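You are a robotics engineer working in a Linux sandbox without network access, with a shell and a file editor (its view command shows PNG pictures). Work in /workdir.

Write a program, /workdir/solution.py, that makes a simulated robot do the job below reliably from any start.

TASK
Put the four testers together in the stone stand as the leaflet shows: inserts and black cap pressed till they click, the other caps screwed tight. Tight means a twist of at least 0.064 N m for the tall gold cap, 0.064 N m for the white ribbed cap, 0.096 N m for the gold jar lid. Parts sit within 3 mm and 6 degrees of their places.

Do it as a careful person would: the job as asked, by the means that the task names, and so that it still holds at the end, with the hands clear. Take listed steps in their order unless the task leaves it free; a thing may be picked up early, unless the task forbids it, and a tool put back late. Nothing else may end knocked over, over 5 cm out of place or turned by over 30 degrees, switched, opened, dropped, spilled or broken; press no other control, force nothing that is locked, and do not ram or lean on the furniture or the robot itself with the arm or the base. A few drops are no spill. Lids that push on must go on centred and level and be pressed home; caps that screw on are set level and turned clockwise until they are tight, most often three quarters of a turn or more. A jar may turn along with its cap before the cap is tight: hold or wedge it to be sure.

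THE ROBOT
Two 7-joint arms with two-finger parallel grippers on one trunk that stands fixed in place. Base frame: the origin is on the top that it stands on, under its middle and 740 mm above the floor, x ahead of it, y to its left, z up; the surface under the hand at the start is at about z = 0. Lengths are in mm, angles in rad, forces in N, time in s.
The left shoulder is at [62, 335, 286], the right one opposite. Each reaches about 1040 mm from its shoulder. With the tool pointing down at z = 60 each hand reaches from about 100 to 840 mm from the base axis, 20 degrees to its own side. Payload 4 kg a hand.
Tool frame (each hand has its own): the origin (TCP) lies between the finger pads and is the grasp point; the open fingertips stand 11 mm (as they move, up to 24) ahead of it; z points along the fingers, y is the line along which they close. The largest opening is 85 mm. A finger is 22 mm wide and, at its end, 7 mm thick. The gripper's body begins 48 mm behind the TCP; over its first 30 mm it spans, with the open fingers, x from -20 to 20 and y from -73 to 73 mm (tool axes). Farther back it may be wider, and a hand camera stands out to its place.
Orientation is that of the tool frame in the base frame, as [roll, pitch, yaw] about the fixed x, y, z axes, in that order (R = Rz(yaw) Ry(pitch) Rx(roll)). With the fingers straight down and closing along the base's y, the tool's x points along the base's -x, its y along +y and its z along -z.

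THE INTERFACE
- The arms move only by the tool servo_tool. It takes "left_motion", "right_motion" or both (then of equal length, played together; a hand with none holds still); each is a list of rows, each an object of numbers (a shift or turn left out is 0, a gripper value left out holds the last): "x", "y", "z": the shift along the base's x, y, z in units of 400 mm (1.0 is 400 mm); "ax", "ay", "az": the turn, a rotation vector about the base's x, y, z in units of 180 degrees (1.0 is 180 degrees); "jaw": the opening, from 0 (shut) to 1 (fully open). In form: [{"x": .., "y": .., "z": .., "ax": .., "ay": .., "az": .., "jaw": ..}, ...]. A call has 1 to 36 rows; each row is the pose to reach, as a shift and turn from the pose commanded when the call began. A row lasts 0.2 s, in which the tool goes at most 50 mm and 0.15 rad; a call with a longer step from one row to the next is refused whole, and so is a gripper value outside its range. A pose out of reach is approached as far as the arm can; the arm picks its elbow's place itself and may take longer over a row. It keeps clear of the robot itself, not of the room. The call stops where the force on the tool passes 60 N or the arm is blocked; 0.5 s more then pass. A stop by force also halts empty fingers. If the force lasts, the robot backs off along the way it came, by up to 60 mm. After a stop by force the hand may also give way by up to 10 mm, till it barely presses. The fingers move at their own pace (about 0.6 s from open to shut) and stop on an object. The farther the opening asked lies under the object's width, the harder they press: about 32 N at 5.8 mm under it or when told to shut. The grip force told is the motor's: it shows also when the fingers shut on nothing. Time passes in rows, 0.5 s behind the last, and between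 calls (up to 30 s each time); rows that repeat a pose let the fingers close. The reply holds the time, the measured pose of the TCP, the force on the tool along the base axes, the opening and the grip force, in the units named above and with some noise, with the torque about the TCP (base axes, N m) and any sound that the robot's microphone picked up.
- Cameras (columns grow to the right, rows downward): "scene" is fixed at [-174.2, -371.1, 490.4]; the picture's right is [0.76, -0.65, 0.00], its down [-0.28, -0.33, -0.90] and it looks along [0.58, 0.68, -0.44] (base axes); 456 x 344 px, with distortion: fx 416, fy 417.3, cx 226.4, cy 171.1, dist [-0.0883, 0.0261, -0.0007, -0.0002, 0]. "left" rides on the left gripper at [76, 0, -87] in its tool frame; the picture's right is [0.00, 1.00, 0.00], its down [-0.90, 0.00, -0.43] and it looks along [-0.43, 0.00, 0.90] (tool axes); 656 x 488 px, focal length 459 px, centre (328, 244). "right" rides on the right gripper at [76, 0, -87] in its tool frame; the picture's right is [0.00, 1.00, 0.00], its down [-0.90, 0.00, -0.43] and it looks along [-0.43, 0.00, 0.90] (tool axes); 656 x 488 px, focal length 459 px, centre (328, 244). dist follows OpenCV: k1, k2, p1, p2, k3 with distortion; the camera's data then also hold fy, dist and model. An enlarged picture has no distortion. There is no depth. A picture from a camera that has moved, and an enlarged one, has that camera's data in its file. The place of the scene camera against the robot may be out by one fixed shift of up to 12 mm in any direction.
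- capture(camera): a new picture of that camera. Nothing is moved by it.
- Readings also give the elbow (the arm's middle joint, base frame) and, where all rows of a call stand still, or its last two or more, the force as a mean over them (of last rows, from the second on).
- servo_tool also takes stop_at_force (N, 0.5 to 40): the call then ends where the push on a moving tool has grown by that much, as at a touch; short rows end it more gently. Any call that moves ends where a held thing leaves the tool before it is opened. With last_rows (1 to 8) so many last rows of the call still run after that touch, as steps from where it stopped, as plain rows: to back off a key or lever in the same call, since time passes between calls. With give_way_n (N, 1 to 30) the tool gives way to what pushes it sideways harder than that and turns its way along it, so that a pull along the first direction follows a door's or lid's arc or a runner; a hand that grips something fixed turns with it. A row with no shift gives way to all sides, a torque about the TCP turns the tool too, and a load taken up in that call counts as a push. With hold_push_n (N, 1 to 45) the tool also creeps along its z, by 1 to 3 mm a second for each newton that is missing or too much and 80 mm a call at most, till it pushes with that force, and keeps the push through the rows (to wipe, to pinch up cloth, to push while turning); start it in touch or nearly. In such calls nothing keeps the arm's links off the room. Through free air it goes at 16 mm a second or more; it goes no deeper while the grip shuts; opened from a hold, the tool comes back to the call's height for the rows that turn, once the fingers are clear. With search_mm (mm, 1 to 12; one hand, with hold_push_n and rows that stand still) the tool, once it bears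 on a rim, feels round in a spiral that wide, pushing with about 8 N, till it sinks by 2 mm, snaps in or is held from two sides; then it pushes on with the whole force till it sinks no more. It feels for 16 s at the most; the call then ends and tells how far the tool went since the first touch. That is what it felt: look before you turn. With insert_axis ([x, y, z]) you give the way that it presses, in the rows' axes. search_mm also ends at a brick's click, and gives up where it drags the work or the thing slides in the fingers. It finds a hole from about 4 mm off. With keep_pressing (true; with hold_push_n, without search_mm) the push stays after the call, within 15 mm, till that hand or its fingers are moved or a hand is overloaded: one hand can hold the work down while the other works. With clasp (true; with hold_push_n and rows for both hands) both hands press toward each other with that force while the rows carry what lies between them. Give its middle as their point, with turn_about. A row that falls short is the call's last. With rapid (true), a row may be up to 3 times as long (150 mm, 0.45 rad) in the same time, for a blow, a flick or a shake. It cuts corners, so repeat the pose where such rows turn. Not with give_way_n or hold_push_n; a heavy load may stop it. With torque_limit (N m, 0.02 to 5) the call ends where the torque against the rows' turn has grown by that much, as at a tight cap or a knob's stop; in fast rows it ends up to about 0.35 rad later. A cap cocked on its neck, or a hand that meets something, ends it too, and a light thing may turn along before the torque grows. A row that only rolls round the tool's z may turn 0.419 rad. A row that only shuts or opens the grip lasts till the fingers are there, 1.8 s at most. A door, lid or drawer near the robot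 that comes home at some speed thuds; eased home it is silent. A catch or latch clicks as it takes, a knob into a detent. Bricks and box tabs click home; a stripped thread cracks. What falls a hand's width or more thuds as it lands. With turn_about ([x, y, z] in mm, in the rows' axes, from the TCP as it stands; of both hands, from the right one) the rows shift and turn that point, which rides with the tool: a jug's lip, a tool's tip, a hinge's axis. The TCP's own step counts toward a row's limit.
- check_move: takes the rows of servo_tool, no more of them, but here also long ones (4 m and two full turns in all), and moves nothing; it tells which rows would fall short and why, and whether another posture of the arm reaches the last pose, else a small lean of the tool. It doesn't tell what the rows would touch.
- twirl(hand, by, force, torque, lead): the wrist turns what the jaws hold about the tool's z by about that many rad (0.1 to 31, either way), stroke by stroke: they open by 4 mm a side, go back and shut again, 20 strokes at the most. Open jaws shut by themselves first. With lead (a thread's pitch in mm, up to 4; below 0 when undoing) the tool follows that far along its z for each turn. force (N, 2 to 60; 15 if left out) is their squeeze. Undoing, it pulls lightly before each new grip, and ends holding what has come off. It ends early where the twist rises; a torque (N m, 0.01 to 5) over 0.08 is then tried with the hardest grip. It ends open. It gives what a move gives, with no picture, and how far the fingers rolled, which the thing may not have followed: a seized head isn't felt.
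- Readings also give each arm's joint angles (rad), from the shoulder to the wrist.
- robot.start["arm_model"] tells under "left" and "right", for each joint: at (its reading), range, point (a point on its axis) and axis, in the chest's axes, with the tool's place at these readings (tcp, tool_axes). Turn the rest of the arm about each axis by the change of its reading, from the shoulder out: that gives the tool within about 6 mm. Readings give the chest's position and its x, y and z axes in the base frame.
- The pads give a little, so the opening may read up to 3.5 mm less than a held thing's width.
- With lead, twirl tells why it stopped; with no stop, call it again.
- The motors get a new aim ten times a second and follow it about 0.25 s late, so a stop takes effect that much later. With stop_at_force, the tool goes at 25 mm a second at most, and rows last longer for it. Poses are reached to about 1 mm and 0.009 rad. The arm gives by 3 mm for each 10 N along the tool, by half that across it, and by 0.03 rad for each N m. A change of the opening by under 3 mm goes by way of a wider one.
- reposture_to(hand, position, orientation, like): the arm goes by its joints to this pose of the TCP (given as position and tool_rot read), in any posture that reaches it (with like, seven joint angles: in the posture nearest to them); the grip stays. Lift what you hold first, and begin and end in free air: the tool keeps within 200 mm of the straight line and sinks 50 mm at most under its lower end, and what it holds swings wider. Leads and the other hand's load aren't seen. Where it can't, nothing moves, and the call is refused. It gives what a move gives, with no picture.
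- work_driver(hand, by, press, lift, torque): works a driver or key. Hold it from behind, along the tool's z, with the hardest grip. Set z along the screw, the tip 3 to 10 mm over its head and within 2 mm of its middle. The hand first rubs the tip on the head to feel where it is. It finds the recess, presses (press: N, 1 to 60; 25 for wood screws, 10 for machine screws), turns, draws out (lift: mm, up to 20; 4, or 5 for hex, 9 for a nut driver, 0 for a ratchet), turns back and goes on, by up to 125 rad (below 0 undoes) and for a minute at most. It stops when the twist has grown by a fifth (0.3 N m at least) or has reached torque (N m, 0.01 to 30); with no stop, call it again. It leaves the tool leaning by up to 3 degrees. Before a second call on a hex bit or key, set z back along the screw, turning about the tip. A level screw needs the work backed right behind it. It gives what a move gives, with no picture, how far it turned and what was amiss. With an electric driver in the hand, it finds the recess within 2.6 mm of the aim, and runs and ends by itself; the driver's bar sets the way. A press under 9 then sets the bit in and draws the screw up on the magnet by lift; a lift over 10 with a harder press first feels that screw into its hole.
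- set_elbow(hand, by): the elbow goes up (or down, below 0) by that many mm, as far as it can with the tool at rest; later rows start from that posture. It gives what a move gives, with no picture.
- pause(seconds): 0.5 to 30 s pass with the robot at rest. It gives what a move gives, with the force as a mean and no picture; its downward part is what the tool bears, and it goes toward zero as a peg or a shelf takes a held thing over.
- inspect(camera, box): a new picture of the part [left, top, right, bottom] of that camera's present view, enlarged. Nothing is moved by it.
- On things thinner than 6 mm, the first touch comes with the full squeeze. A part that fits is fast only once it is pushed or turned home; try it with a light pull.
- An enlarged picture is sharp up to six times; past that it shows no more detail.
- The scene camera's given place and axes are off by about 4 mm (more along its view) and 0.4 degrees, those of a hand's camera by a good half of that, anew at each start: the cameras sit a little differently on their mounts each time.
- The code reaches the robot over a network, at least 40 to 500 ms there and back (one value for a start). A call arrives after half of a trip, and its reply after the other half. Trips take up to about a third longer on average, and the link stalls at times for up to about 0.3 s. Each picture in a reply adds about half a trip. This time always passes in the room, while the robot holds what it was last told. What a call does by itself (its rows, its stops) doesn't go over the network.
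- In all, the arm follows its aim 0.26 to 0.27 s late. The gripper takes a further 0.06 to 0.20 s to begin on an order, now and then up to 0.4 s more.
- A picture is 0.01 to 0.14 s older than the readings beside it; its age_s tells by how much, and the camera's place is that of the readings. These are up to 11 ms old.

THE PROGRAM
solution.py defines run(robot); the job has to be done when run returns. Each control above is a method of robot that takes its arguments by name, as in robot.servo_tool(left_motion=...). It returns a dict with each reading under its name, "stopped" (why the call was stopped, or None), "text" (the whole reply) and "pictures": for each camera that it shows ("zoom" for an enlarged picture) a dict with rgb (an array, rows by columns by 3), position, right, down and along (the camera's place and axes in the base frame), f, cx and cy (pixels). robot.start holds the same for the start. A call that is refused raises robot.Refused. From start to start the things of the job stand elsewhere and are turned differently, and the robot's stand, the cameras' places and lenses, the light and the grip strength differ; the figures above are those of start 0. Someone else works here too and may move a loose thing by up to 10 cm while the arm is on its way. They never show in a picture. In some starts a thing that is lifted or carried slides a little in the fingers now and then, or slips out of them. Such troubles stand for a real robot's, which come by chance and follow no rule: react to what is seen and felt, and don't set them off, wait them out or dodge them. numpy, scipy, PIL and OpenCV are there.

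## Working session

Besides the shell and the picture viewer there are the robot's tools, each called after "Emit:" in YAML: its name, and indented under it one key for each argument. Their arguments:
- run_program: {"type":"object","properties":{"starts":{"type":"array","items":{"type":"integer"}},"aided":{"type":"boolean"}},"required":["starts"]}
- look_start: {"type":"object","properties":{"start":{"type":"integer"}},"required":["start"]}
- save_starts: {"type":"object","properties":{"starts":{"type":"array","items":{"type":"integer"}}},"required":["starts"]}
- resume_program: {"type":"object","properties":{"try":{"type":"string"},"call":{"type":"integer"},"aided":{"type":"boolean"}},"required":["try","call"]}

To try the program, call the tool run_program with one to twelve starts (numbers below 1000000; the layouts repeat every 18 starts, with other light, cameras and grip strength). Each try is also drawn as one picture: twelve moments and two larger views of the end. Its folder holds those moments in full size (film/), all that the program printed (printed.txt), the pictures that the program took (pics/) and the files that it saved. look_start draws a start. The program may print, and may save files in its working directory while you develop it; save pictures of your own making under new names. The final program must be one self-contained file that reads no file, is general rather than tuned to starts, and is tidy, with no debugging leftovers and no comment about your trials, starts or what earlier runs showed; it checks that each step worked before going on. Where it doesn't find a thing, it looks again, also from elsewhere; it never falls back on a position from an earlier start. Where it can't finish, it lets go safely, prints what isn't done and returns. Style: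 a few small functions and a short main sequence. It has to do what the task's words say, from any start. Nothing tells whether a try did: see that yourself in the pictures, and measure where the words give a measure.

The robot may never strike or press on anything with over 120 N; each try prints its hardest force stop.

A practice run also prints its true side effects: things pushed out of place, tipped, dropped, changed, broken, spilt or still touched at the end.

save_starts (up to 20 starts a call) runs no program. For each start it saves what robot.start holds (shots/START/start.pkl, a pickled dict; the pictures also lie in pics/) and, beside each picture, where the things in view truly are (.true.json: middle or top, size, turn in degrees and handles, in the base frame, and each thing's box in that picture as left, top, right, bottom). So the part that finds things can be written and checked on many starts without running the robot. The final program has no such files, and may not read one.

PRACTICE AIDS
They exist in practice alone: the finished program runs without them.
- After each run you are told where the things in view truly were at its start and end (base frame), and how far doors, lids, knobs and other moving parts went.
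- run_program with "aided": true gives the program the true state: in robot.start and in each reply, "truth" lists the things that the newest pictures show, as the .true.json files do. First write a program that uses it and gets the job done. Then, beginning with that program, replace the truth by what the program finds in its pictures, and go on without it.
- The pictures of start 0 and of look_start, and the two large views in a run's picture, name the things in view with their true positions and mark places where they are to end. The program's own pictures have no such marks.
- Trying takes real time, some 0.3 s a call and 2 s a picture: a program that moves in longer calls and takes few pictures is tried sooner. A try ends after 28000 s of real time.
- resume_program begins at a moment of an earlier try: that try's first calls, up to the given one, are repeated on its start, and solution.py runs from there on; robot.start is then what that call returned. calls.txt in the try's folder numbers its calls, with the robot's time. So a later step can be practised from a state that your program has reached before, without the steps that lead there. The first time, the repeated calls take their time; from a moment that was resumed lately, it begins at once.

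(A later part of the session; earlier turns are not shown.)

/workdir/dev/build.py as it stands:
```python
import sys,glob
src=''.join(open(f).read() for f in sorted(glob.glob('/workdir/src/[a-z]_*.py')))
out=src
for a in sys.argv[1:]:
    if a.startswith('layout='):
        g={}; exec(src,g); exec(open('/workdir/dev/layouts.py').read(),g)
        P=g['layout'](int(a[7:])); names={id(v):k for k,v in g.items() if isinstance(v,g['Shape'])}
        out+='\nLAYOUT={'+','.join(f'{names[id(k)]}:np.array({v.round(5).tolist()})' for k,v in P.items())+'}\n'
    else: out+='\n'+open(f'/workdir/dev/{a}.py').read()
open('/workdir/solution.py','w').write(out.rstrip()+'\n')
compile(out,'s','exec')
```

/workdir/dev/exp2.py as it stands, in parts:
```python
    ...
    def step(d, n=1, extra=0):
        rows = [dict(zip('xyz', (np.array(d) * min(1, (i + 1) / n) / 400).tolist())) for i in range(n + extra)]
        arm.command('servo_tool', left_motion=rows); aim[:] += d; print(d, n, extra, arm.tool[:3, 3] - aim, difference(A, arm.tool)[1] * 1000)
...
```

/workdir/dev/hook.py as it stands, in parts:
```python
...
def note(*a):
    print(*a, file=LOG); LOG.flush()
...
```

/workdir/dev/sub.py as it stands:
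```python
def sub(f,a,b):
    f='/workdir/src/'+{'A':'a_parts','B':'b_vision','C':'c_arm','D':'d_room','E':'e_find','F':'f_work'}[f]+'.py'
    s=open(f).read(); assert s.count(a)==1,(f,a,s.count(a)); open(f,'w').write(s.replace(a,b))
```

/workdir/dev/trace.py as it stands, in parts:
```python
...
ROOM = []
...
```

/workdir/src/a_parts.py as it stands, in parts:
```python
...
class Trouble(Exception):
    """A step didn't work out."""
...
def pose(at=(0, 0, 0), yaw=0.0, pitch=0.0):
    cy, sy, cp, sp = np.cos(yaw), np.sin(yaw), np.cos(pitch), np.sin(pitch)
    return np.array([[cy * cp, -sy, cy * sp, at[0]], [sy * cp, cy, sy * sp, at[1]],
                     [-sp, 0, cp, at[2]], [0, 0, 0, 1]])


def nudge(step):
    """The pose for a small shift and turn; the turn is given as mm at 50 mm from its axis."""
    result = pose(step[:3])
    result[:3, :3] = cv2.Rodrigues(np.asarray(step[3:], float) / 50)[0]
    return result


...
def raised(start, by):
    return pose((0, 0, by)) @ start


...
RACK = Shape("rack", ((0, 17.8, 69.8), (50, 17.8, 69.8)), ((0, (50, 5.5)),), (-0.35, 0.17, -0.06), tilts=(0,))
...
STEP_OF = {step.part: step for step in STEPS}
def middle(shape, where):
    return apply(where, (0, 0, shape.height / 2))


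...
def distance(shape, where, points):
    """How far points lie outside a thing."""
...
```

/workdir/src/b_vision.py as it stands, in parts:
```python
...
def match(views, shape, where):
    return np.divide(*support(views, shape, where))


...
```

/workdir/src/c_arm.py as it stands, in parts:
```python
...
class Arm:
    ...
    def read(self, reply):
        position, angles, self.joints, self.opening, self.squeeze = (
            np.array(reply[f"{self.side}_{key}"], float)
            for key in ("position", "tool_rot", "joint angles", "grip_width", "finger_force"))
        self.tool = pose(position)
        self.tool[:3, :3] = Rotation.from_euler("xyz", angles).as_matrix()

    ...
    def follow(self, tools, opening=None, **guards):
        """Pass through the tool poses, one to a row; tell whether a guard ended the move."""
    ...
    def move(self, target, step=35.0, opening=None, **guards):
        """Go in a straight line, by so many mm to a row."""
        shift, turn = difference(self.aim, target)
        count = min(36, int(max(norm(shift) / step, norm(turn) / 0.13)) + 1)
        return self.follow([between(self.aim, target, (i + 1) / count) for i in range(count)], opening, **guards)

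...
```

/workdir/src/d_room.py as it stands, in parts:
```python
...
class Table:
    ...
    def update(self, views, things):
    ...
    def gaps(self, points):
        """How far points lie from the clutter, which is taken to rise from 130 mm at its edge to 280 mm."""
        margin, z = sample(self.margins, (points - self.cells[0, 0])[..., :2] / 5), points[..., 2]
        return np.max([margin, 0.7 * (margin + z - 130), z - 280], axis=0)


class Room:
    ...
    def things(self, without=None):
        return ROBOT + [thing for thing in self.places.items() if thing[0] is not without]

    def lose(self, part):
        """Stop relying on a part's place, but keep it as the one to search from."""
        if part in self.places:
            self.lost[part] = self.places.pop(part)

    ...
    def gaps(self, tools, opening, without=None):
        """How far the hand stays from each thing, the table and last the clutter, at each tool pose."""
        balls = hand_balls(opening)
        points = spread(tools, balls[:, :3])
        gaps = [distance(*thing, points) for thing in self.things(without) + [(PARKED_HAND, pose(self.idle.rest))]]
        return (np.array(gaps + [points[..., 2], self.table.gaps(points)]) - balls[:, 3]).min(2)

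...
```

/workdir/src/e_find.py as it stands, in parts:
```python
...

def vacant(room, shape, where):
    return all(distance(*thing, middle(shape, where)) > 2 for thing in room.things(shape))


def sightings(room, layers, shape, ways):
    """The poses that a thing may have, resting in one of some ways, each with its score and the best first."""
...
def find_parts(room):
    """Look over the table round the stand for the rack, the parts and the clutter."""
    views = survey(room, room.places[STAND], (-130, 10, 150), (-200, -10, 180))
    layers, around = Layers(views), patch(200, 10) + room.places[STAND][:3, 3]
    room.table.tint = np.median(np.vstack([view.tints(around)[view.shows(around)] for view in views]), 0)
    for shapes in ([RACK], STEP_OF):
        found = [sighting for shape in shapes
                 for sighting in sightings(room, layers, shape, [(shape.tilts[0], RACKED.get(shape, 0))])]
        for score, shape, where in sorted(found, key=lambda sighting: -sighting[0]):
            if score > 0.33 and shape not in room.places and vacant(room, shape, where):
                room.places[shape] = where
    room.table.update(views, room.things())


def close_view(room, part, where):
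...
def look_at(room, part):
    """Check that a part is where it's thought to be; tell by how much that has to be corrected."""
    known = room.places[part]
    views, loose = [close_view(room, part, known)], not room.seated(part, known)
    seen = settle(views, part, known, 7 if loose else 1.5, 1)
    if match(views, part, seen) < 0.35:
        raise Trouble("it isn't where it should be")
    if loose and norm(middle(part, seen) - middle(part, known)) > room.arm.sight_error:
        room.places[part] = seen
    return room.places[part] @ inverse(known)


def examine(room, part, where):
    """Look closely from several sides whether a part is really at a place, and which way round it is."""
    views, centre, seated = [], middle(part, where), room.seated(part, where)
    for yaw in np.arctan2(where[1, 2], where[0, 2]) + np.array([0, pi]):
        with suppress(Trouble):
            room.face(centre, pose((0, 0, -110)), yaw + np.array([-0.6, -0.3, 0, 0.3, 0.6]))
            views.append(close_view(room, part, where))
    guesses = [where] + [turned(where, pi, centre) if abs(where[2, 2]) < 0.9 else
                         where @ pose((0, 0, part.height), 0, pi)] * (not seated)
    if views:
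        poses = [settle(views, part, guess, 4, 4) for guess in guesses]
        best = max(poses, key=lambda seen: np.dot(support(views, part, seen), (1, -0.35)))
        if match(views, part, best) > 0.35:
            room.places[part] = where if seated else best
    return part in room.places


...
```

Emit:
run_program:
  starts: [42,43,44,45]
  aided: true

```text
start 42: the program ran to its end; ended at 995 s after 465 calls; force stops 0; side effects: none; picture: runs/014_start42/film.png
truly, at the start (base frame, mm): square roll-on bottle middle [357.0, 302.0, 32.0], turned 146.0 degrees; square spray bottle middle [195.0, 104.0, 34.0], turned -72.0 degrees; square oil bottle middle [309.0, 284.0, 26.0], turned 98.0 degrees; square cream jar middle [439.0, 283.0, 19.0], turned 66.0 degrees; roller ball middle [401.0, 213.0, 54.0], turned -90.0 degrees; tall gold cap middle [346.0, -97.0, 15.0], turned 58.0 degrees; spray pump middle [197.0, 373.0, 10.0], turned -128.0 degrees; black spray cap middle [501.0, 181.0, 16.0], turned 120.0 degrees; red dripper middle [401.0, 117.0, 53.0], turned -90.0 degrees; white ribbed cap middle [417.0, 68.0, 14.0], turned 8.0 degrees; inner lid middle [359.0, 38.0, 7.0], turned -106.0 degrees; gold jar lid middle [221.0, -54.0, 11.0], turned -112.0 degrees; teal t-shirt middle [445.0, 604.0, 18.0]; yellow basket middle [436.0, 605.0, 23.0], turned 90.0 degrees; stone tester stand middle [276.0, 130.0, 20.0], turned -90.0 degrees; brush cup middle [266.0, -180.0, 50.0], turned -85.0 degrees
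truly, at the end (base frame, mm): square roll-on bottle middle [276.0, 218.0, 56.0], turned 92.0 degrees; square spray bottle middle [276.0, 162.0, 58.0], turned -180.0 degrees; square oil bottle middle [276.0, 106.0, 50.0], turned 92.0 degrees; square cream jar middle [276.0, 50.0, 43.0], turned 1.0 degrees; tall gold cap middle [276.0, 218.0, 91.0], turned 153.0 degrees; black spray cap middle [276.0, 162.0, 96.0], turned 176.0 degrees; white ribbed cap middle [276.0, 106.0, 78.0], turned 173.0 degrees; inner lid middle [276.0, 50.0, 64.0], turned -33.0 degrees; gold jar lid middle [276.0, 50.0, 63.0], turned 157.0 degrees; right post wall middle [278.0, -385.0, 90.0], turned -90.0 degrees; left post wall middle [278.0, -349.0, 90.0], turned -90.0 degrees; sloping side wall middle [278.0, -304.0, 52.0], turned -90.0 degrees
put back cream jar 158.7
put back oil bottle 228.7
find gold jar lid 589.2
The four testers are together.

start 43: the program ran to its end; ended at 759 s after 415 calls; force stops 0; side effects: none; picture: runs/014_start43/film.png
truly, at the start (base frame, mm): square roll-on bottle middle [413.0, 430.0, 32.0], turned -5.0 degrees; square spray bottle middle [176.0, 370.0, 34.0], turned -7.0 degrees; square oil bottle middle [347.0, 216.0, 26.0], turned 90.0 degrees; square cream jar middle [306.0, 349.0, 19.0], turned 173.0 degrees; roller ball middle [401.0, 263.0, 54.0], turned -90.0 degrees; tall gold cap middle [505.0, 227.0, 15.0], turned -50.0 degrees; spray pump middle [457.0, -72.0, 10.0], turned 137.0 degrees; black spray cap middle [355.0, 74.0, 16.0], turned -101.0 degrees; red dripper middle [401.0, 167.0, 53.0], turned -90.0 degrees; white ribbed cap middle [345.0, 261.0, 14.0], turned -9.0 degrees; inner lid middle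 [411.0, 34.0, 7.0], turned 92.0 degrees; gold jar lid middle [182.0, 63.0, 11.0], turned 79.0 degrees; brush cup middle [266.0, -130.0, 50.0], turned -85.0 degrees; stone tester stand middle [276.0, 180.0, 20.0], turned -90.0 degrees; pocket divider middle [446.0, -210.0, 42.0], turned 90.0 degrees; pocket front middle [401.0, -210.0, 32.0], turned 90.0 degrees
truly, at the end (base frame, mm): square roll-on bottle middle [276.0, 268.0, 56.0], turned 2.0 degrees; square spray bottle middle [276.0, 212.0, 58.0], turned -90.0 degrees; square oil bottle middle [276.0, 156.0, 50.0], turned 2.0 degrees; square cream jar middle [276.0, 100.0, 43.0], turned 91.0 degrees; roller ball middle [276.0, 268.0, 91.0], turned 172.0 degrees; tall gold cap middle [276.0, 268.0, 91.0], turned -154.0 degrees; black spray cap middle [276.0, 212.0, 96.0], turned 168.0 degrees; red dripper middle [276.0, 156.0, 78.0], turned 91.0 degrees; white ribbed cap middle [276.0, 156.0, 78.0], turned 85.0 degrees; inner lid middle [276.0, 100.0, 65.0], turned 28.0 degrees; gold jar lid middle [276.0, 100.0, 63.0], turned -85.0 degrees; right post wall middle [278.0, -335.0, 90.0], turned -90.0 degrees; left post wall middle [278.0, -299.0, 90.0], turned -90.0 degrees
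put back roller ball 397.9
The four testers are together.

start 44: the program ran to its end; ended at 922 s after 438 calls; force stops 0; side effects: none; picture: runs/014_start44/film.png
truly, at the start (base frame, mm): square roll-on bottle middle [460.0, 388.0, 32.0], turned 96.0 degrees; square spray bottle middle [191.0, 120.0, 34.0], turned 27.0 degrees; square oil bottle middle [56.0, 426.0, 26.0], turned -107.0 degrees; square cream jar middle [252.0, 448.0, 19.0], turned 68.0 degrees; roller ball middle [401.0, 313.0, 54.0], turned -90.0 degrees; tall gold cap middle [468.0, 441.0, 15.0], turned 95.0 degrees; spray pump middle [418.0, 136.0, 10.0], turned 156.0 degrees; black spray cap middle [481.0, 312.0, 16.0], turned 178.0 degrees; red dripper middle [401.0, 217.0, 53.0], turned -90.0 degrees; white ribbed cap middle [202.0, 388.0, 14.0], turned -19.0 degrees; inner lid middle [506.0, 243.0, 7.0], turned 148.0 degrees; gold jar lid middle [441.0, 8.0, 11.0], turned 134.0 degrees; brush cup middle [266.0, -80.0, 50.0], turned -85.0 degrees; tester leaflet middle [645.0, 274.0, 133.0], turned -91.0 degrees; pocket divider middle [446.0, -160.0, 42.0], turned 90.0 degrees; pocket front middle [401.0, -160.0, 32.0], turned 90.0 degrees
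truly, at the end (base frame, mm): square roll-on bottle middle [276.0, 318.0, 56.0], turned 180.0 degrees; square spray bottle middle [276.0, 262.0, 58.0], turned -90.0 degrees; square oil bottle middle [276.0, 206.0, 50.0], turned 92.0 degrees; square cream jar middle [276.0, 150.0, 43.0], turned 90.0 degrees; roller ball middle [276.0, 318.0, 91.0], turned -78.0 degrees; tall gold cap middle [276.0, 318.0, 91.0], turned 82.0 degrees; spray pump middle [276.0, 262.0, 73.0], turned -16.0 degrees; black spray cap middle [276.0, 262.0, 96.0], turned -117.0 degrees; red dripper middle [276.0, 206.0, 78.0], turned 63.0 degrees; white ribbed cap middle [276.0, 206.0, 78.0], turned 28.0 degrees; gold jar lid middle [276.0, 150.0, 63.0], turned -45.0 degrees; right post wall middle [278.0, -285.0, 90.0], turned -90.0 degrees
find oil bottle 162.6
The four testers are together.

start 45: the program ran to its end; ended at 974 s after 484 calls; force stops 0; side effects: none; picture: runs/014_start45/film.png
truly, at the start (base frame, mm): square roll-on bottle middle [463.0, 392.0, 32.0], turned -64.0 degrees; square spray bottle middle [266.0, 455.0, 34.0], turned -114.0 degrees; square oil bottle middle [195.0, 451.0, 26.0], turned -135.0 degrees; square cream jar middle [374.0, 409.0, 19.0], turned 70.0 degrees; roller ball middle [401.0, 313.0, 54.0], turned -90.0 degrees; tall gold cap middle [455.0, 251.0, 15.0], turned -168.0 degrees; spray pump middle [396.0, 148.0, 10.0], turned 74.0 degrees; black spray cap middle [489.0, 196.0, 16.0], turned -83.0 degrees; red dripper middle [401.0, 217.0, 53.0], turned -90.0 degrees; inner lid middle [188.0, 186.0, 7.0], turned 20.0 degrees; gold jar lid middle [366.0, 16.0, 11.0], turned -180.0 degrees; teal t-shirt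 middle [445.0, 704.0, 18.0]; yellow basket middle [436.0, 705.0, 23.0], turned 90.0 degrees; brush cup middle [266.0, -80.0, 50.0], turned -85.0 degrees; folded teal t-shirt middle [181.0, 690.0, 31.0], turned -89.0 degrees; stone tester stand middle [276.0, 230.0, 20.0], turned -90.0 degrees
truly, at the end (base frame, mm): square roll-on bottle middle [276.0, 318.0, 56.0], turned -177.0 degrees; square spray bottle middle [275.0, 262.0, 58.0], turned -180.0 degrees; square oil bottle middle [276.0, 206.0, 50.0], turned -178.0 degrees; square cream jar middle [276.0, 150.0, 43.0], turned 91.0 degrees; tall gold cap middle [276.0, 318.0, 91.0], turned 43.0 degrees; spray pump middle [275.0, 262.0, 73.0], turned 139.0 degrees; black spray cap middle [275.0, 262.0, 96.0], turned -7.0 degrees; white ribbed cap middle [276.0, 206.0, 78.0], turned -165.0 degrees; inner lid middle [276.0, 150.0, 64.0], turned 114.0 degrees; gold jar lid middle [276.0, 150.0, 63.0], turned 16.0 degrees; right post wall middle [278.0, -285.0, 90.0], turned -90.0 degrees
find cream jar 134.6
put back red dripper 410.1
find spray pump 536.7
The four testers are together.
```

```bash
cd /workdir; for s in 42 44 45; do echo == $s; grep -v '^  #' runs/014_start$s/log.txt | grep -B3 -A12 'TROUBLE' | cut -c1-190; done; grep -h 'DONE.*\(cap\|lid\)' runs/014*/log.txt | sort | tr '\n' ';'; echo; grep -h LIKE runs/014*/log.txt | cut -c6- | sort | tr '\n' ' '; echo; grep -h MATCH runs/014*/log.txt | sed 's/ \[.*//' | awk '{v=$NF; $NF=""; a[$0]=a[$0]" "v} END{for(k in a) print k,a[k]}'
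```

```text
== 42
STEP gold jar lid 568.8
CARRY gold jar lid left [276.   49.9  66.2] tilt=0 slopes 0 0
MATCH gold jar lid 0.94 [221.2 -54.4  10.5] tilt=0 ([221.0, -54.0, 11.0], -112.0, 0, [0.0, 21.0])
TROUBLE squeeze the fingers didn't get hold of it
FIND gold jar lid
MATCH stand 0.83 [276.  129.9  20. ] tilt=0 None
SIGHT gold jar lid 0.83 [161.2 -50.1  10.5] tilt=0 | 0.60 [160.7 -49.8  10.5] tilt=180 | 0.22 [169.2 -41.1  10.5] tilt=0
MATCH gold jar lid 0.81 [161.5 -50.3  10.5] tilt=0 ([161.0, -50.0, 11.0], -112.0, 0, [0.0, 21.0])
EXAMINE gold jar lid [161.2 -50.1  10.5] tilt=0 True
CARRY gold jar lid left [276.   49.9  66.2] tilt=0 slopes 8 8
MATCH gold jar lid 0.92 [161.3 -49.9  10.5] tilt=0 ([161.0, -50.0, 11.0], -112.0, 0, [0.0, 21.0])
HELD gold jar lid [161.4 -49.9  10.5] tilt=0 ([161.0, -50.0, 11.0], -112.0, 0, [0.0, 21.0])
HELD gold jar lid [275.4  50.8  96.4] tilt=0 ([276.0, 51.0, 98.0], -116.0, 0, [87.0, 109.0])
LIKE 0.60
MATCH gold jar lid 0.89 [276.2  50.4  66.2] tilt=0 ([276.0, 50.0, 66.0], -116.0, 0, [56.0, 77.0])
MATCH gold jar lid 0.89 [276.1  50.3  66.2] tilt=0 ([276.0, 50.0, 66.0], -116.0, 0, [56.0, 77.0])
== 44
== 45
STEP cream jar 89.8
CARRY cream jar left [275.9 150.1  42.4] tilt=0 slopes 8 8
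MATCH cream jar 0.77 [374.4 409.1  18.4] tilt=0 ([374.0, 409.0, 19.0], 70.0, 0, [0.0, 37.0])
TROUBLE squeeze the fingers didn't get hold of it
FIND cream jar
MATCH stand 0.88 [275.9 230.1  20. ] tilt=0 None
SIGHT cream jar 0.81 [317.7 435.4  18.4] tilt=0 | 0.55 [317.2 434.9  18.4] tilt=180 | 0.51 [313.3 619.7  21. ] tilt=90
MATCH cream jar 0.76 [317.6 435.1  18.4] tilt=0 ([318.0, 435.0, 19.0], 72.0, 0, [0.0, 37.0])
EXAMINE cream jar [317.7 435.4  18.4] tilt=0 True
CARRY cream jar left [275.9 150.1  42.4] tilt=0 slopes 8 8
MATCH cream jar 0.76 [317.  435.1  18.4] tilt=0 ([318.0, 435.0, 19.0], 72.0, 0, [0.0, 37.0])
HELD cream jar [316.9 434.6  18.4] tilt=0 ([317.0, 434.0, 19.0], 72.0, 0, [0.0, 37.0])
HELD cream jar [274.8 151.9  83. ] tilt=0 ([275.0, 152.0, 83.0], 90.0, 0, [65.0, 102.0])
LIKE 0.60
MATCH cream jar 0.76 [276.  150.6  42.4] tilt=0 ([276.0, 151.0, 43.0], 90.0, 0, [24.0, 61.0])
DONE cream jar False 0.0
--
CARRY spray pump left [275.8 262.1  73.8] tilt=0 slopes 35 55
MATCH spray pump 0.78 [449.3 100.8   9.6] tilt=90 ([449.0, 101.0, 9.0], -45.0, 90, [-2.0, 21.0])
HELD spray pump [448.9 101.3   9.6] tilt=90 ([449.0, 101.0, 10.0], -45.0, 90, [-2.0, 21.0])
TROUBLE carry the hand was stopped: stopped in row 5 (left hand): the held thing left the tool; the commanded pose is now the measured one
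FIND spray pump
MATCH stand 0.82 [275.9 230.1  20. ] tilt=0 None
SIGHT spray pump 0.57 [521.  180.8   9.6] tilt=90 | 0.25 [302.3 110.6  49.6] tilt=90 | 0.25 [283.5 110.7  49.6] tilt=90
MATCH spray pump 0.65 [521.6 181.1   9.6] tilt=90 ([521.0, 181.0, 10.0], -18.0, 90, [-4.0, 23.0])
EXAMINE spray pump [521.  180.8   9.6] tilt=90 True
CARRY spray pump left [275.8 262.1  73.8] tilt=0 slopes 45 45
MATCH spray pump 0.70 [521.4 180.9   9.6] tilt=90 ([521.0, 181.0, 10.0], -18.0, 90, [-4.0, 23.0])
HELD spray pump [521.7 180.8   9.6] tilt=90 ([522.0, 181.0, 10.0], -18.0, 90, [-4.0, 24.0])
HELD spray pump [276.7 262.3 151.2] tilt=0 ([277.0, 260.0, 151.0], 135.0, 2, [115.0, 187.0])
LIKE 0.21
MATCH spray pump 0.64 [275.8 262.3  73.8] tilt=0 ([276.0, 262.0, 74.0], 139.0, 0, [39.0, 110.0])
MATCH spray pump 0.77 [276.3 261.8  73.8] tilt=0 ([276.0, 262.0, 74.0], 139.0, 0, [39.0, 110.0])
DONE black cap True 0.0;DONE black cap True 0.0;DONE black cap True 0.0;DONE black cap True 0.0;DONE gold jar lid False 7.9;DONE gold jar lid False 8.0;DONE gold jar lid False 8.0;DONE gold jar lid False 8.1;DONE inner lid True 0.0;DONE inner lid True 0.0;DONE inner lid True 0.0;DONE inner lid True 0.0;DONE tall gold cap False 9.5;DONE tall gold cap False 9.6;DONE tall gold cap False 9.6;DONE tall gold cap False 9.8;DONE white ribbed cap False 9.5;DONE white ribbed cap False 9.5;DONE white ribbed cap False 9.5;DONE white ribbed cap False 9.6;
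-0.06 0.02 0.07 0.20 0.21 0.21 0.28 0.29 0.30 0.30 0.35 0.38 0.39 0.39 0.41 0.42 0.42 0.43 0.44 0.44 0.45 0.45 0.45 0.46 0.47 0.48 0.48 0.48 0.49 0.50 0.50 0.50 0.52 0.52 0.52 0.52 0.53 0.53 0.54 0.54 0.54 0.55 0.55 0.55 0.56 0.57 0.57 0.58 0.58 0.58 0.58 0.59 0.60 0.60 0.62 0.64 0.66 
MATCH gold jar lid   0.94 0.81 0.92 0.89 0.89 0.90 0.93 0.85 0.93 0.93 0.88 0.93 0.94 0.88
MATCH cream jar   0.79 0.78 0.76 0.73 0.82 0.82 0.73 0.76 0.77 0.76 0.76 0.76
MATCH spray bottle   0.75 0.75 0.71 0.71 0.69 0.74 0.74 0.72
MATCH red dripper   0.86 0.82 0.88 0.82 0.88 0.89 0.90 0.89 0.86 0.89
MATCH tall gold cap   0.84 0.92 0.88 0.90 0.92 0.95 0.93 0.95 0.96 0.96 0.97 0.93
MATCH black cap   0.90 0.95 0.94 0.92 0.95 0.93 0.92 0.93 0.93 0.84 0.88
MATCH stand   0.83 0.81 0.88 0.82
MATCH roller ball   0.76 0.73 0.81 0.85 0.82 0.77 0.81 0.79 0.79 0.85
MATCH oil bottle   0.70 0.72 0.64 0.71 0.75 0.80 0.60 0.57 0.58 0.60 0.56
MATCH inner lid   0.89 0.73 0.90 0.79 0.91 0.72 0.79 0.86 0.88 0.88 0.66
MATCH white ribbed cap   0.82 0.83 0.79 0.81 0.81 0.77 0.80 0.81 0.81 0.84 0.91 0.87
MATCH spray pump   0.82 0.84 0.75 0.62 0.70 0.81 0.77 0.79 0.65 0.82 0.76 0.73 0.74 0.71 0.73 0.74 0.77 0.78 0.65 0.70 0.64 0.77
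MATCH roll-on bottle   0.69 0.75 0.63 0.68 0.79 0.72 0.74 0.72
```

View /workdir/runs/014_start45/film.png

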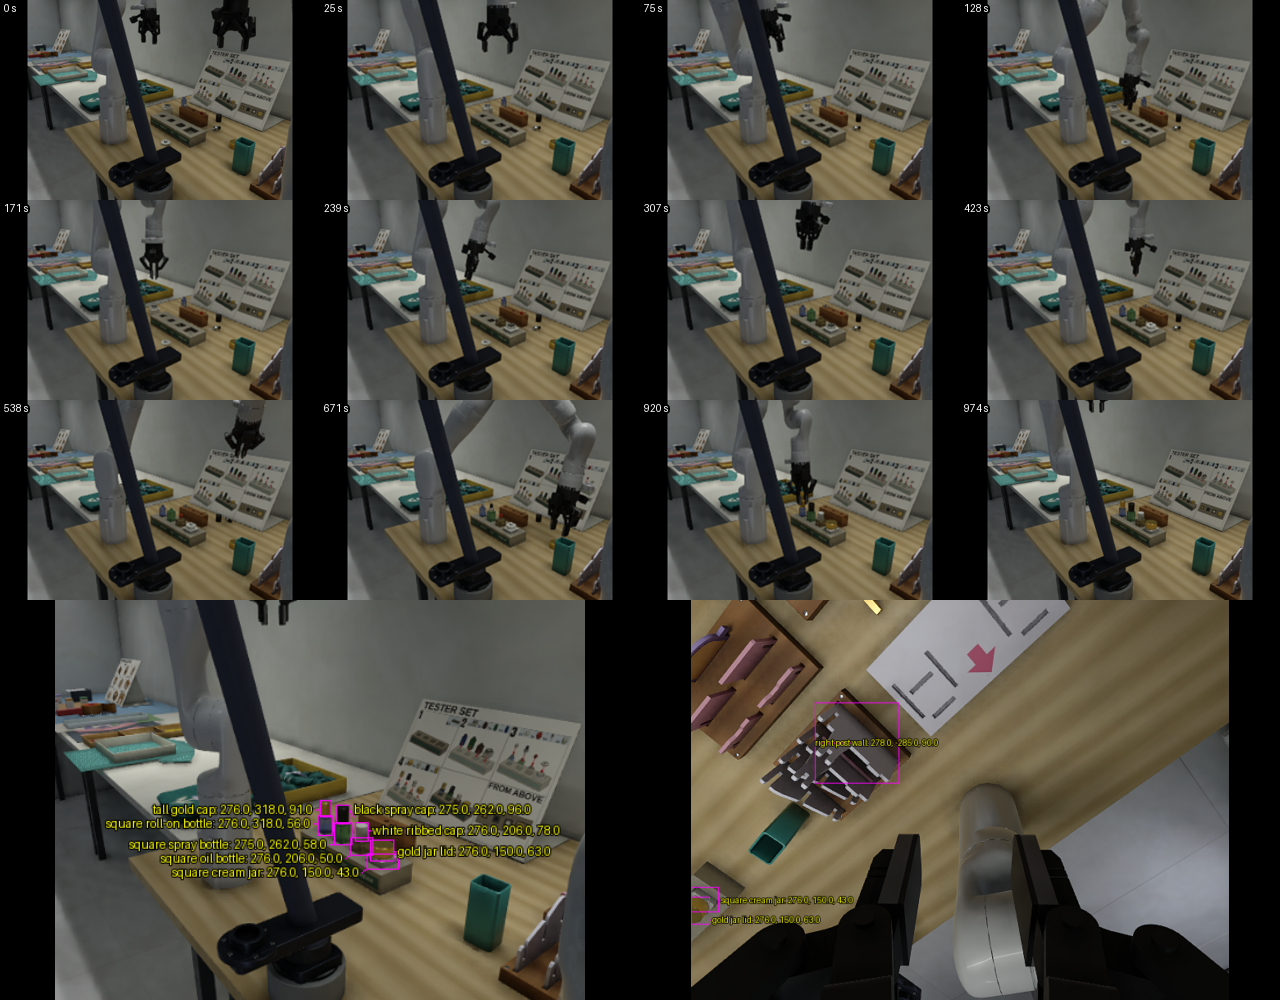

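```bash
cd /workdir; grep -v '^  #' runs/014_start44/log.txt | sed -n '4,8p;17,32p' | cut -c1-190; python - <<'E'
exec(open('dev/sub.py').read())
sub('E','''def vacant(room, shape, where):
    return all(distance(*thing, middle(shape, where)) > 2 for thing in room.things(shape))
''','''def vacant(room, shape, where):
    """Whether a place is taken neither by another thing nor by the clutter."""
    centre = middle(shape, where)[None]
    return room.table.gaps(centre) > -30 and all(distance(*thing, centre) > 2 for thing in room.things(shape))
''')
sub('E','''    for shapes in ([RACK], STEP_OF):
        found''','''    room.table.update(views, room.things())
    for shapes in ([RACK], STEP_OF):
        found''')
sub('E','''                room.places[shape] = where
    room.table.update(views, room.things())
''','''                room.places[shape] = where
        room.table.update(views, room.things())
''')
sub('E','''    if match(views, part, seen) < 0.35:''','''    if match(views, part, seen) < 0.42:''')
sub('E','''        if match(views, part, best) > 0.35:''','''        if match(views, part, best) > 0.42:''')
E
cat > dev/drop.py <<'E'
DROPPED = set()
_lih2 = look_in_hand
def look_in_hand(arm, part, held):
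    v = _lih2(arm, part, held)
    if part not in DROPPED:
        DROPPED.add(part); rng = np.random.default_rng(int(abs(arm.joints[0]) * 1e4 + arm.robot.last['t'] * 10))
        arm.move(raised(arm.aim, rng.uniform(60, 150)), 20)
        v = rng.normal(0, 1, 3) * (5, 5, 0); w = rng.normal(0, 1, 3) * (1.5, 1.5, 0)
        way = [pose(v * k) @ arm.aim @ nudge(np.r_[0, 0, 0, w * k]) for k in range(1, 6)]
        arm.follow(way[:2]); arm.follow(way[2:], part.width + 25)
        note('DROP', part.name, middle(part, arm.tool @ held)); ROOM[0].lost[part] = arm.tool @ held
        raise Trouble('dropped')
    return v
_ds = do_step
def do_step(room, step):
    if step.tester is not step.part and step.tester not in room.places: return
    try: _ds(room, step)
    except Trouble as e:
        note('FAILED', step.part.name, e); print('FAILED', step.part.name, e); room.lose(step.part)
E
python dev/build.py hook trace drop
```

```text
SIGHT rack 0.71 [401.4 265.2  25. ] tilt=0 | 0.58 [ 423.7 -170.9   25. ] tilt=0
SIGHT cream jar 0.63 [252.3 447.   18.4] tilt=0 | 0.34 [304.9 679.9  18.4] tilt=0
SIGHT oil bottle 0.13 [462.3 440.6  25.5] tilt=0 | 0.11 [ 83.5 420.9  25.5] tilt=0
SIGHT spray bottle 0.54 [191.3 118.9  33.2] tilt=0 | 0.07 [579.2 188.5  33.3] tilt=0
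SIGHT roll-on bottle 0.55 [461.  387.8  31.5] tilt=0 | 0.11 [579.4 186.5  31.5] tilt=0
MISSING ['oil bottle'] [5.04 0.42 0.07]
STEP cream jar 101.3
CARRY cream jar left [276.1 150.1  42.4] tilt=0 slopes 16 16
MATCH cream jar 0.73 [251.8 448.5  18.4] tilt=0 ([252.0, 448.0, 19.0], 68.0, 0, [0.0, 37.0])
HELD cream jar [251.9 448.8  18.4] tilt=0 ([252.0, 449.0, 19.0], 68.0, 0, [0.0, 37.0])
HELD cream jar [275.6 150.6  83.5] tilt=0 ([276.0, 150.0, 84.0], 90.0, 0, [65.0, 102.0])
LIKE 0.64
MATCH cream jar 0.76 [276.  150.2  42.4] tilt=0 ([276.0, 150.0, 43.0], 90.0, 0, [24.0, 61.0])
DONE cream jar False 0.0
STEP oil bottle 162.6
FIND oil bottle
MATCH stand 0.81 [275.9 230.1  20. ] tilt=0 None
SIGHT oil bottle 0.22 [394.5 292.9  65.5] tilt=180 | 0.21 [394.9 205.7  65.5] tilt=180 | 0.21 [394.6 275.1  65.5] tilt=180
SIGHT oil bottle 0.51 [ 55.3 426.9  25.5] tilt=0 | 0.49 [ 61.  426.5  25.5] tilt=180 | 0.34 [309.7 675.9  15. ] tilt=90
MATCH oil bottle 0.60 [ 55.3 425.9  25.5] tilt=0 ([56.0, 426.0, 26.0], -107.0, 0, [0.0, 51.0])
EXAMINE oil bottle [ 55.3 426.9  25.5] tilt=0 True
```

Emit:
run_program:
  starts: [46,47]
  aided: true

```text
start 46: the program ran to its end; ended at 2295 s after 1228 calls; force stops 0; side effects: none; picture: runs/015_start46/film.png
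truly, at the start (base frame, mm): square roll-on bottle middle [68.0, 172.0, 32.0], turned 102.0 degrees; square spray bottle middle [362.0, 385.0, 34.0], turned -51.0 degrees; square oil bottle middle [333.0, 306.0, 26.0], turned 12.0 degrees; square cream jar middle [248.0, -41.0, 19.0], turned -56.0 degrees; roller ball middle [401.0, 213.0, 54.0], turned -90.0 degrees; tall gold cap middle [218.0, -115.0, 15.0], turned 93.0 degrees; spray pump middle [475.0, 16.0, 10.0], turned 12.0 degrees; black spray cap middle [348.0, 131.0, 16.0], turned -174.0 degrees; red dripper middle [401.0, 117.0, 53.0], turned -90.0 degrees; white ribbed cap middle [469.0, 253.0, 14.0], turned 11.0 degrees; inner lid middle [422.0, -48.0, 7.0], turned -75.0 degrees; gold jar lid middle [164.0, 225.0, 11.0], turned -91.0 degrees; teal t-shirt middle [445.0, 604.0, 18.0]; yellow basket middle [436.0, 605.0, 23.0], turned 90.0 degrees; brush cup middle [266.0, -180.0, 50.0], turned -85.0 degrees; stone tester stand middle [276.0, 130.0, 20.0], turned -90.0 degrees
truly, at the end (base frame, mm): square roll-on bottle middle [276.0, 218.0, 56.0], turned 91.0 degrees; square spray bottle middle [276.0, 162.0, 58.0], turned -179.0 degrees; square oil bottle middle [276.0, 106.0, 50.0], turned -178.0 degrees; square cream jar middle [276.0, 50.0, 43.0], turned 2.0 degrees; roller ball middle [388.0, 199.0, 61.0], turned -90.0 degrees; tall gold cap middle [276.0, 218.0, 91.0], turned -167.0 degrees; black spray cap middle [276.0, 162.0, 96.0], turned -121.0 degrees; red dripper middle [369.0, -79.0, 7.0], turned -85.0 degrees; white ribbed cap middle [276.0, 106.0, 78.0], turned 156.0 degrees; gold jar lid middle [276.0, 50.0, 63.0], turned 113.0 degrees; right post wall middle [278.0, -385.0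, 90.0], turned -90.0 degrees; left post wall middle [278.0, -349.0, 90.0], turned -90.0 degrees; sloping side wall middle [278.0, -304.0, 52.0], turned -90.0 degrees
find cream jar 136.6
find oil bottle 230.3
find spray bottle 369.9
find roll-on bottle 503.4
find inner lid 671.6
find red dripper 756.1
FAILED red dripper dropped
find spray pump 1226.0
find roller ball 1349.7
FAILED roller ball it's nowhere to be seen
find gold jar lid 1571.7
find white ribbed cap 1732.4
find black cap 1892.6
find tall gold cap 2007.3
put back tall gold cap 2088.5
find tall gold cap 2105.7
The four testers are together.

start 47: the program ran to its end; ended at 3210 s after 1608 calls; force stops 0; side effects: none; picture: runs/015_start47/film.png
truly, at the start (base frame, mm): square roll-on bottle middle [488.0, 388.0, 32.0], turned 56.0 degrees; square spray bottle middle [276.0, 439.0, 34.0], turned -2.0 degrees; square oil bottle middle [180.0, 190.0, 26.0], turned 78.0 degrees; square cream jar middle [419.0, 408.0, 19.0], turned 6.0 degrees; roller ball middle [401.0, 313.0, 54.0], turned -90.0 degrees; tall gold cap middle [487.0, 247.0, 15.0], turned -139.0 degrees; spray pump middle [177.0, 253.0, 10.0], turned -72.0 degrees; black spray cap middle [451.0, 164.0, 16.0], turned 45.0 degrees; red dripper middle [401.0, 217.0, 53.0], turned -90.0 degrees; white ribbed cap middle [85.0, 135.0, 14.0], turned 89.0 degrees; inner lid middle [295.0, 29.0, 7.0], turned -114.0 degrees; gold jar lid middle [396.0, 54.0, 11.0], turned -86.0 degrees; brush cup middle [266.0, -80.0, 50.0], turned -85.0 degrees; pocket divider middle [446.0, -160.0, 42.0], turned 90.0 degrees; pocket front middle [401.0, -160.0, 32.0], turned 90.0 degrees; sloping side wall middle [278.0, -162.0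, 52.0], turned -90.0 degrees
truly, at the end (base frame, mm): square roll-on bottle middle [276.0, 318.0, 56.0], turned 3.0 degrees; square spray bottle middle [276.0, 262.0, 58.0], turned 0.0 degrees; square oil bottle middle [276.0, 206.0, 50.0], turned -88.0 degrees; square cream jar middle [276.0, 150.0, 43.0], turned 2.0 degrees; roller ball middle [150.0, -59.0, 7.0], turned 179.0 degrees; tall gold cap middle [276.0, 318.0, 91.0], turned 42.0 degrees; black spray cap middle [276.0, 262.0, 96.0], turned 26.0 degrees; white ribbed cap middle [276.0, 206.0, 78.0], turned -112.0 degrees; gold jar lid middle [276.0, 150.0, 63.0], turned 27.0 degrees
find cream jar 149.9
find oil bottle 400.8
find spray bottle 549.7
find roll-on bottle 700.5
find inner lid 846.2
find red dripper 962.2
find red dripper 1042.6
find red dripper 1182.1
find red dripper 1228.6
find red dripper 1281.1
find red dripper 1353.0
FAILED red dripper it's nowhere to be seen
find spray pump 1514.8
find spray pump 1595.3
find roller ball 1790.3
FAILED roller ball dropped
find gold jar lid 2309.5
find white ribbed cap 2529.9
put back white ribbed cap 2620.2
find white ribbed cap 2638.1
put back white ribbed cap 2716.6
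find white ribbed cap 2733.9
find black cap 2921.7
find tall gold cap 3021.4
The four testers are together.
```

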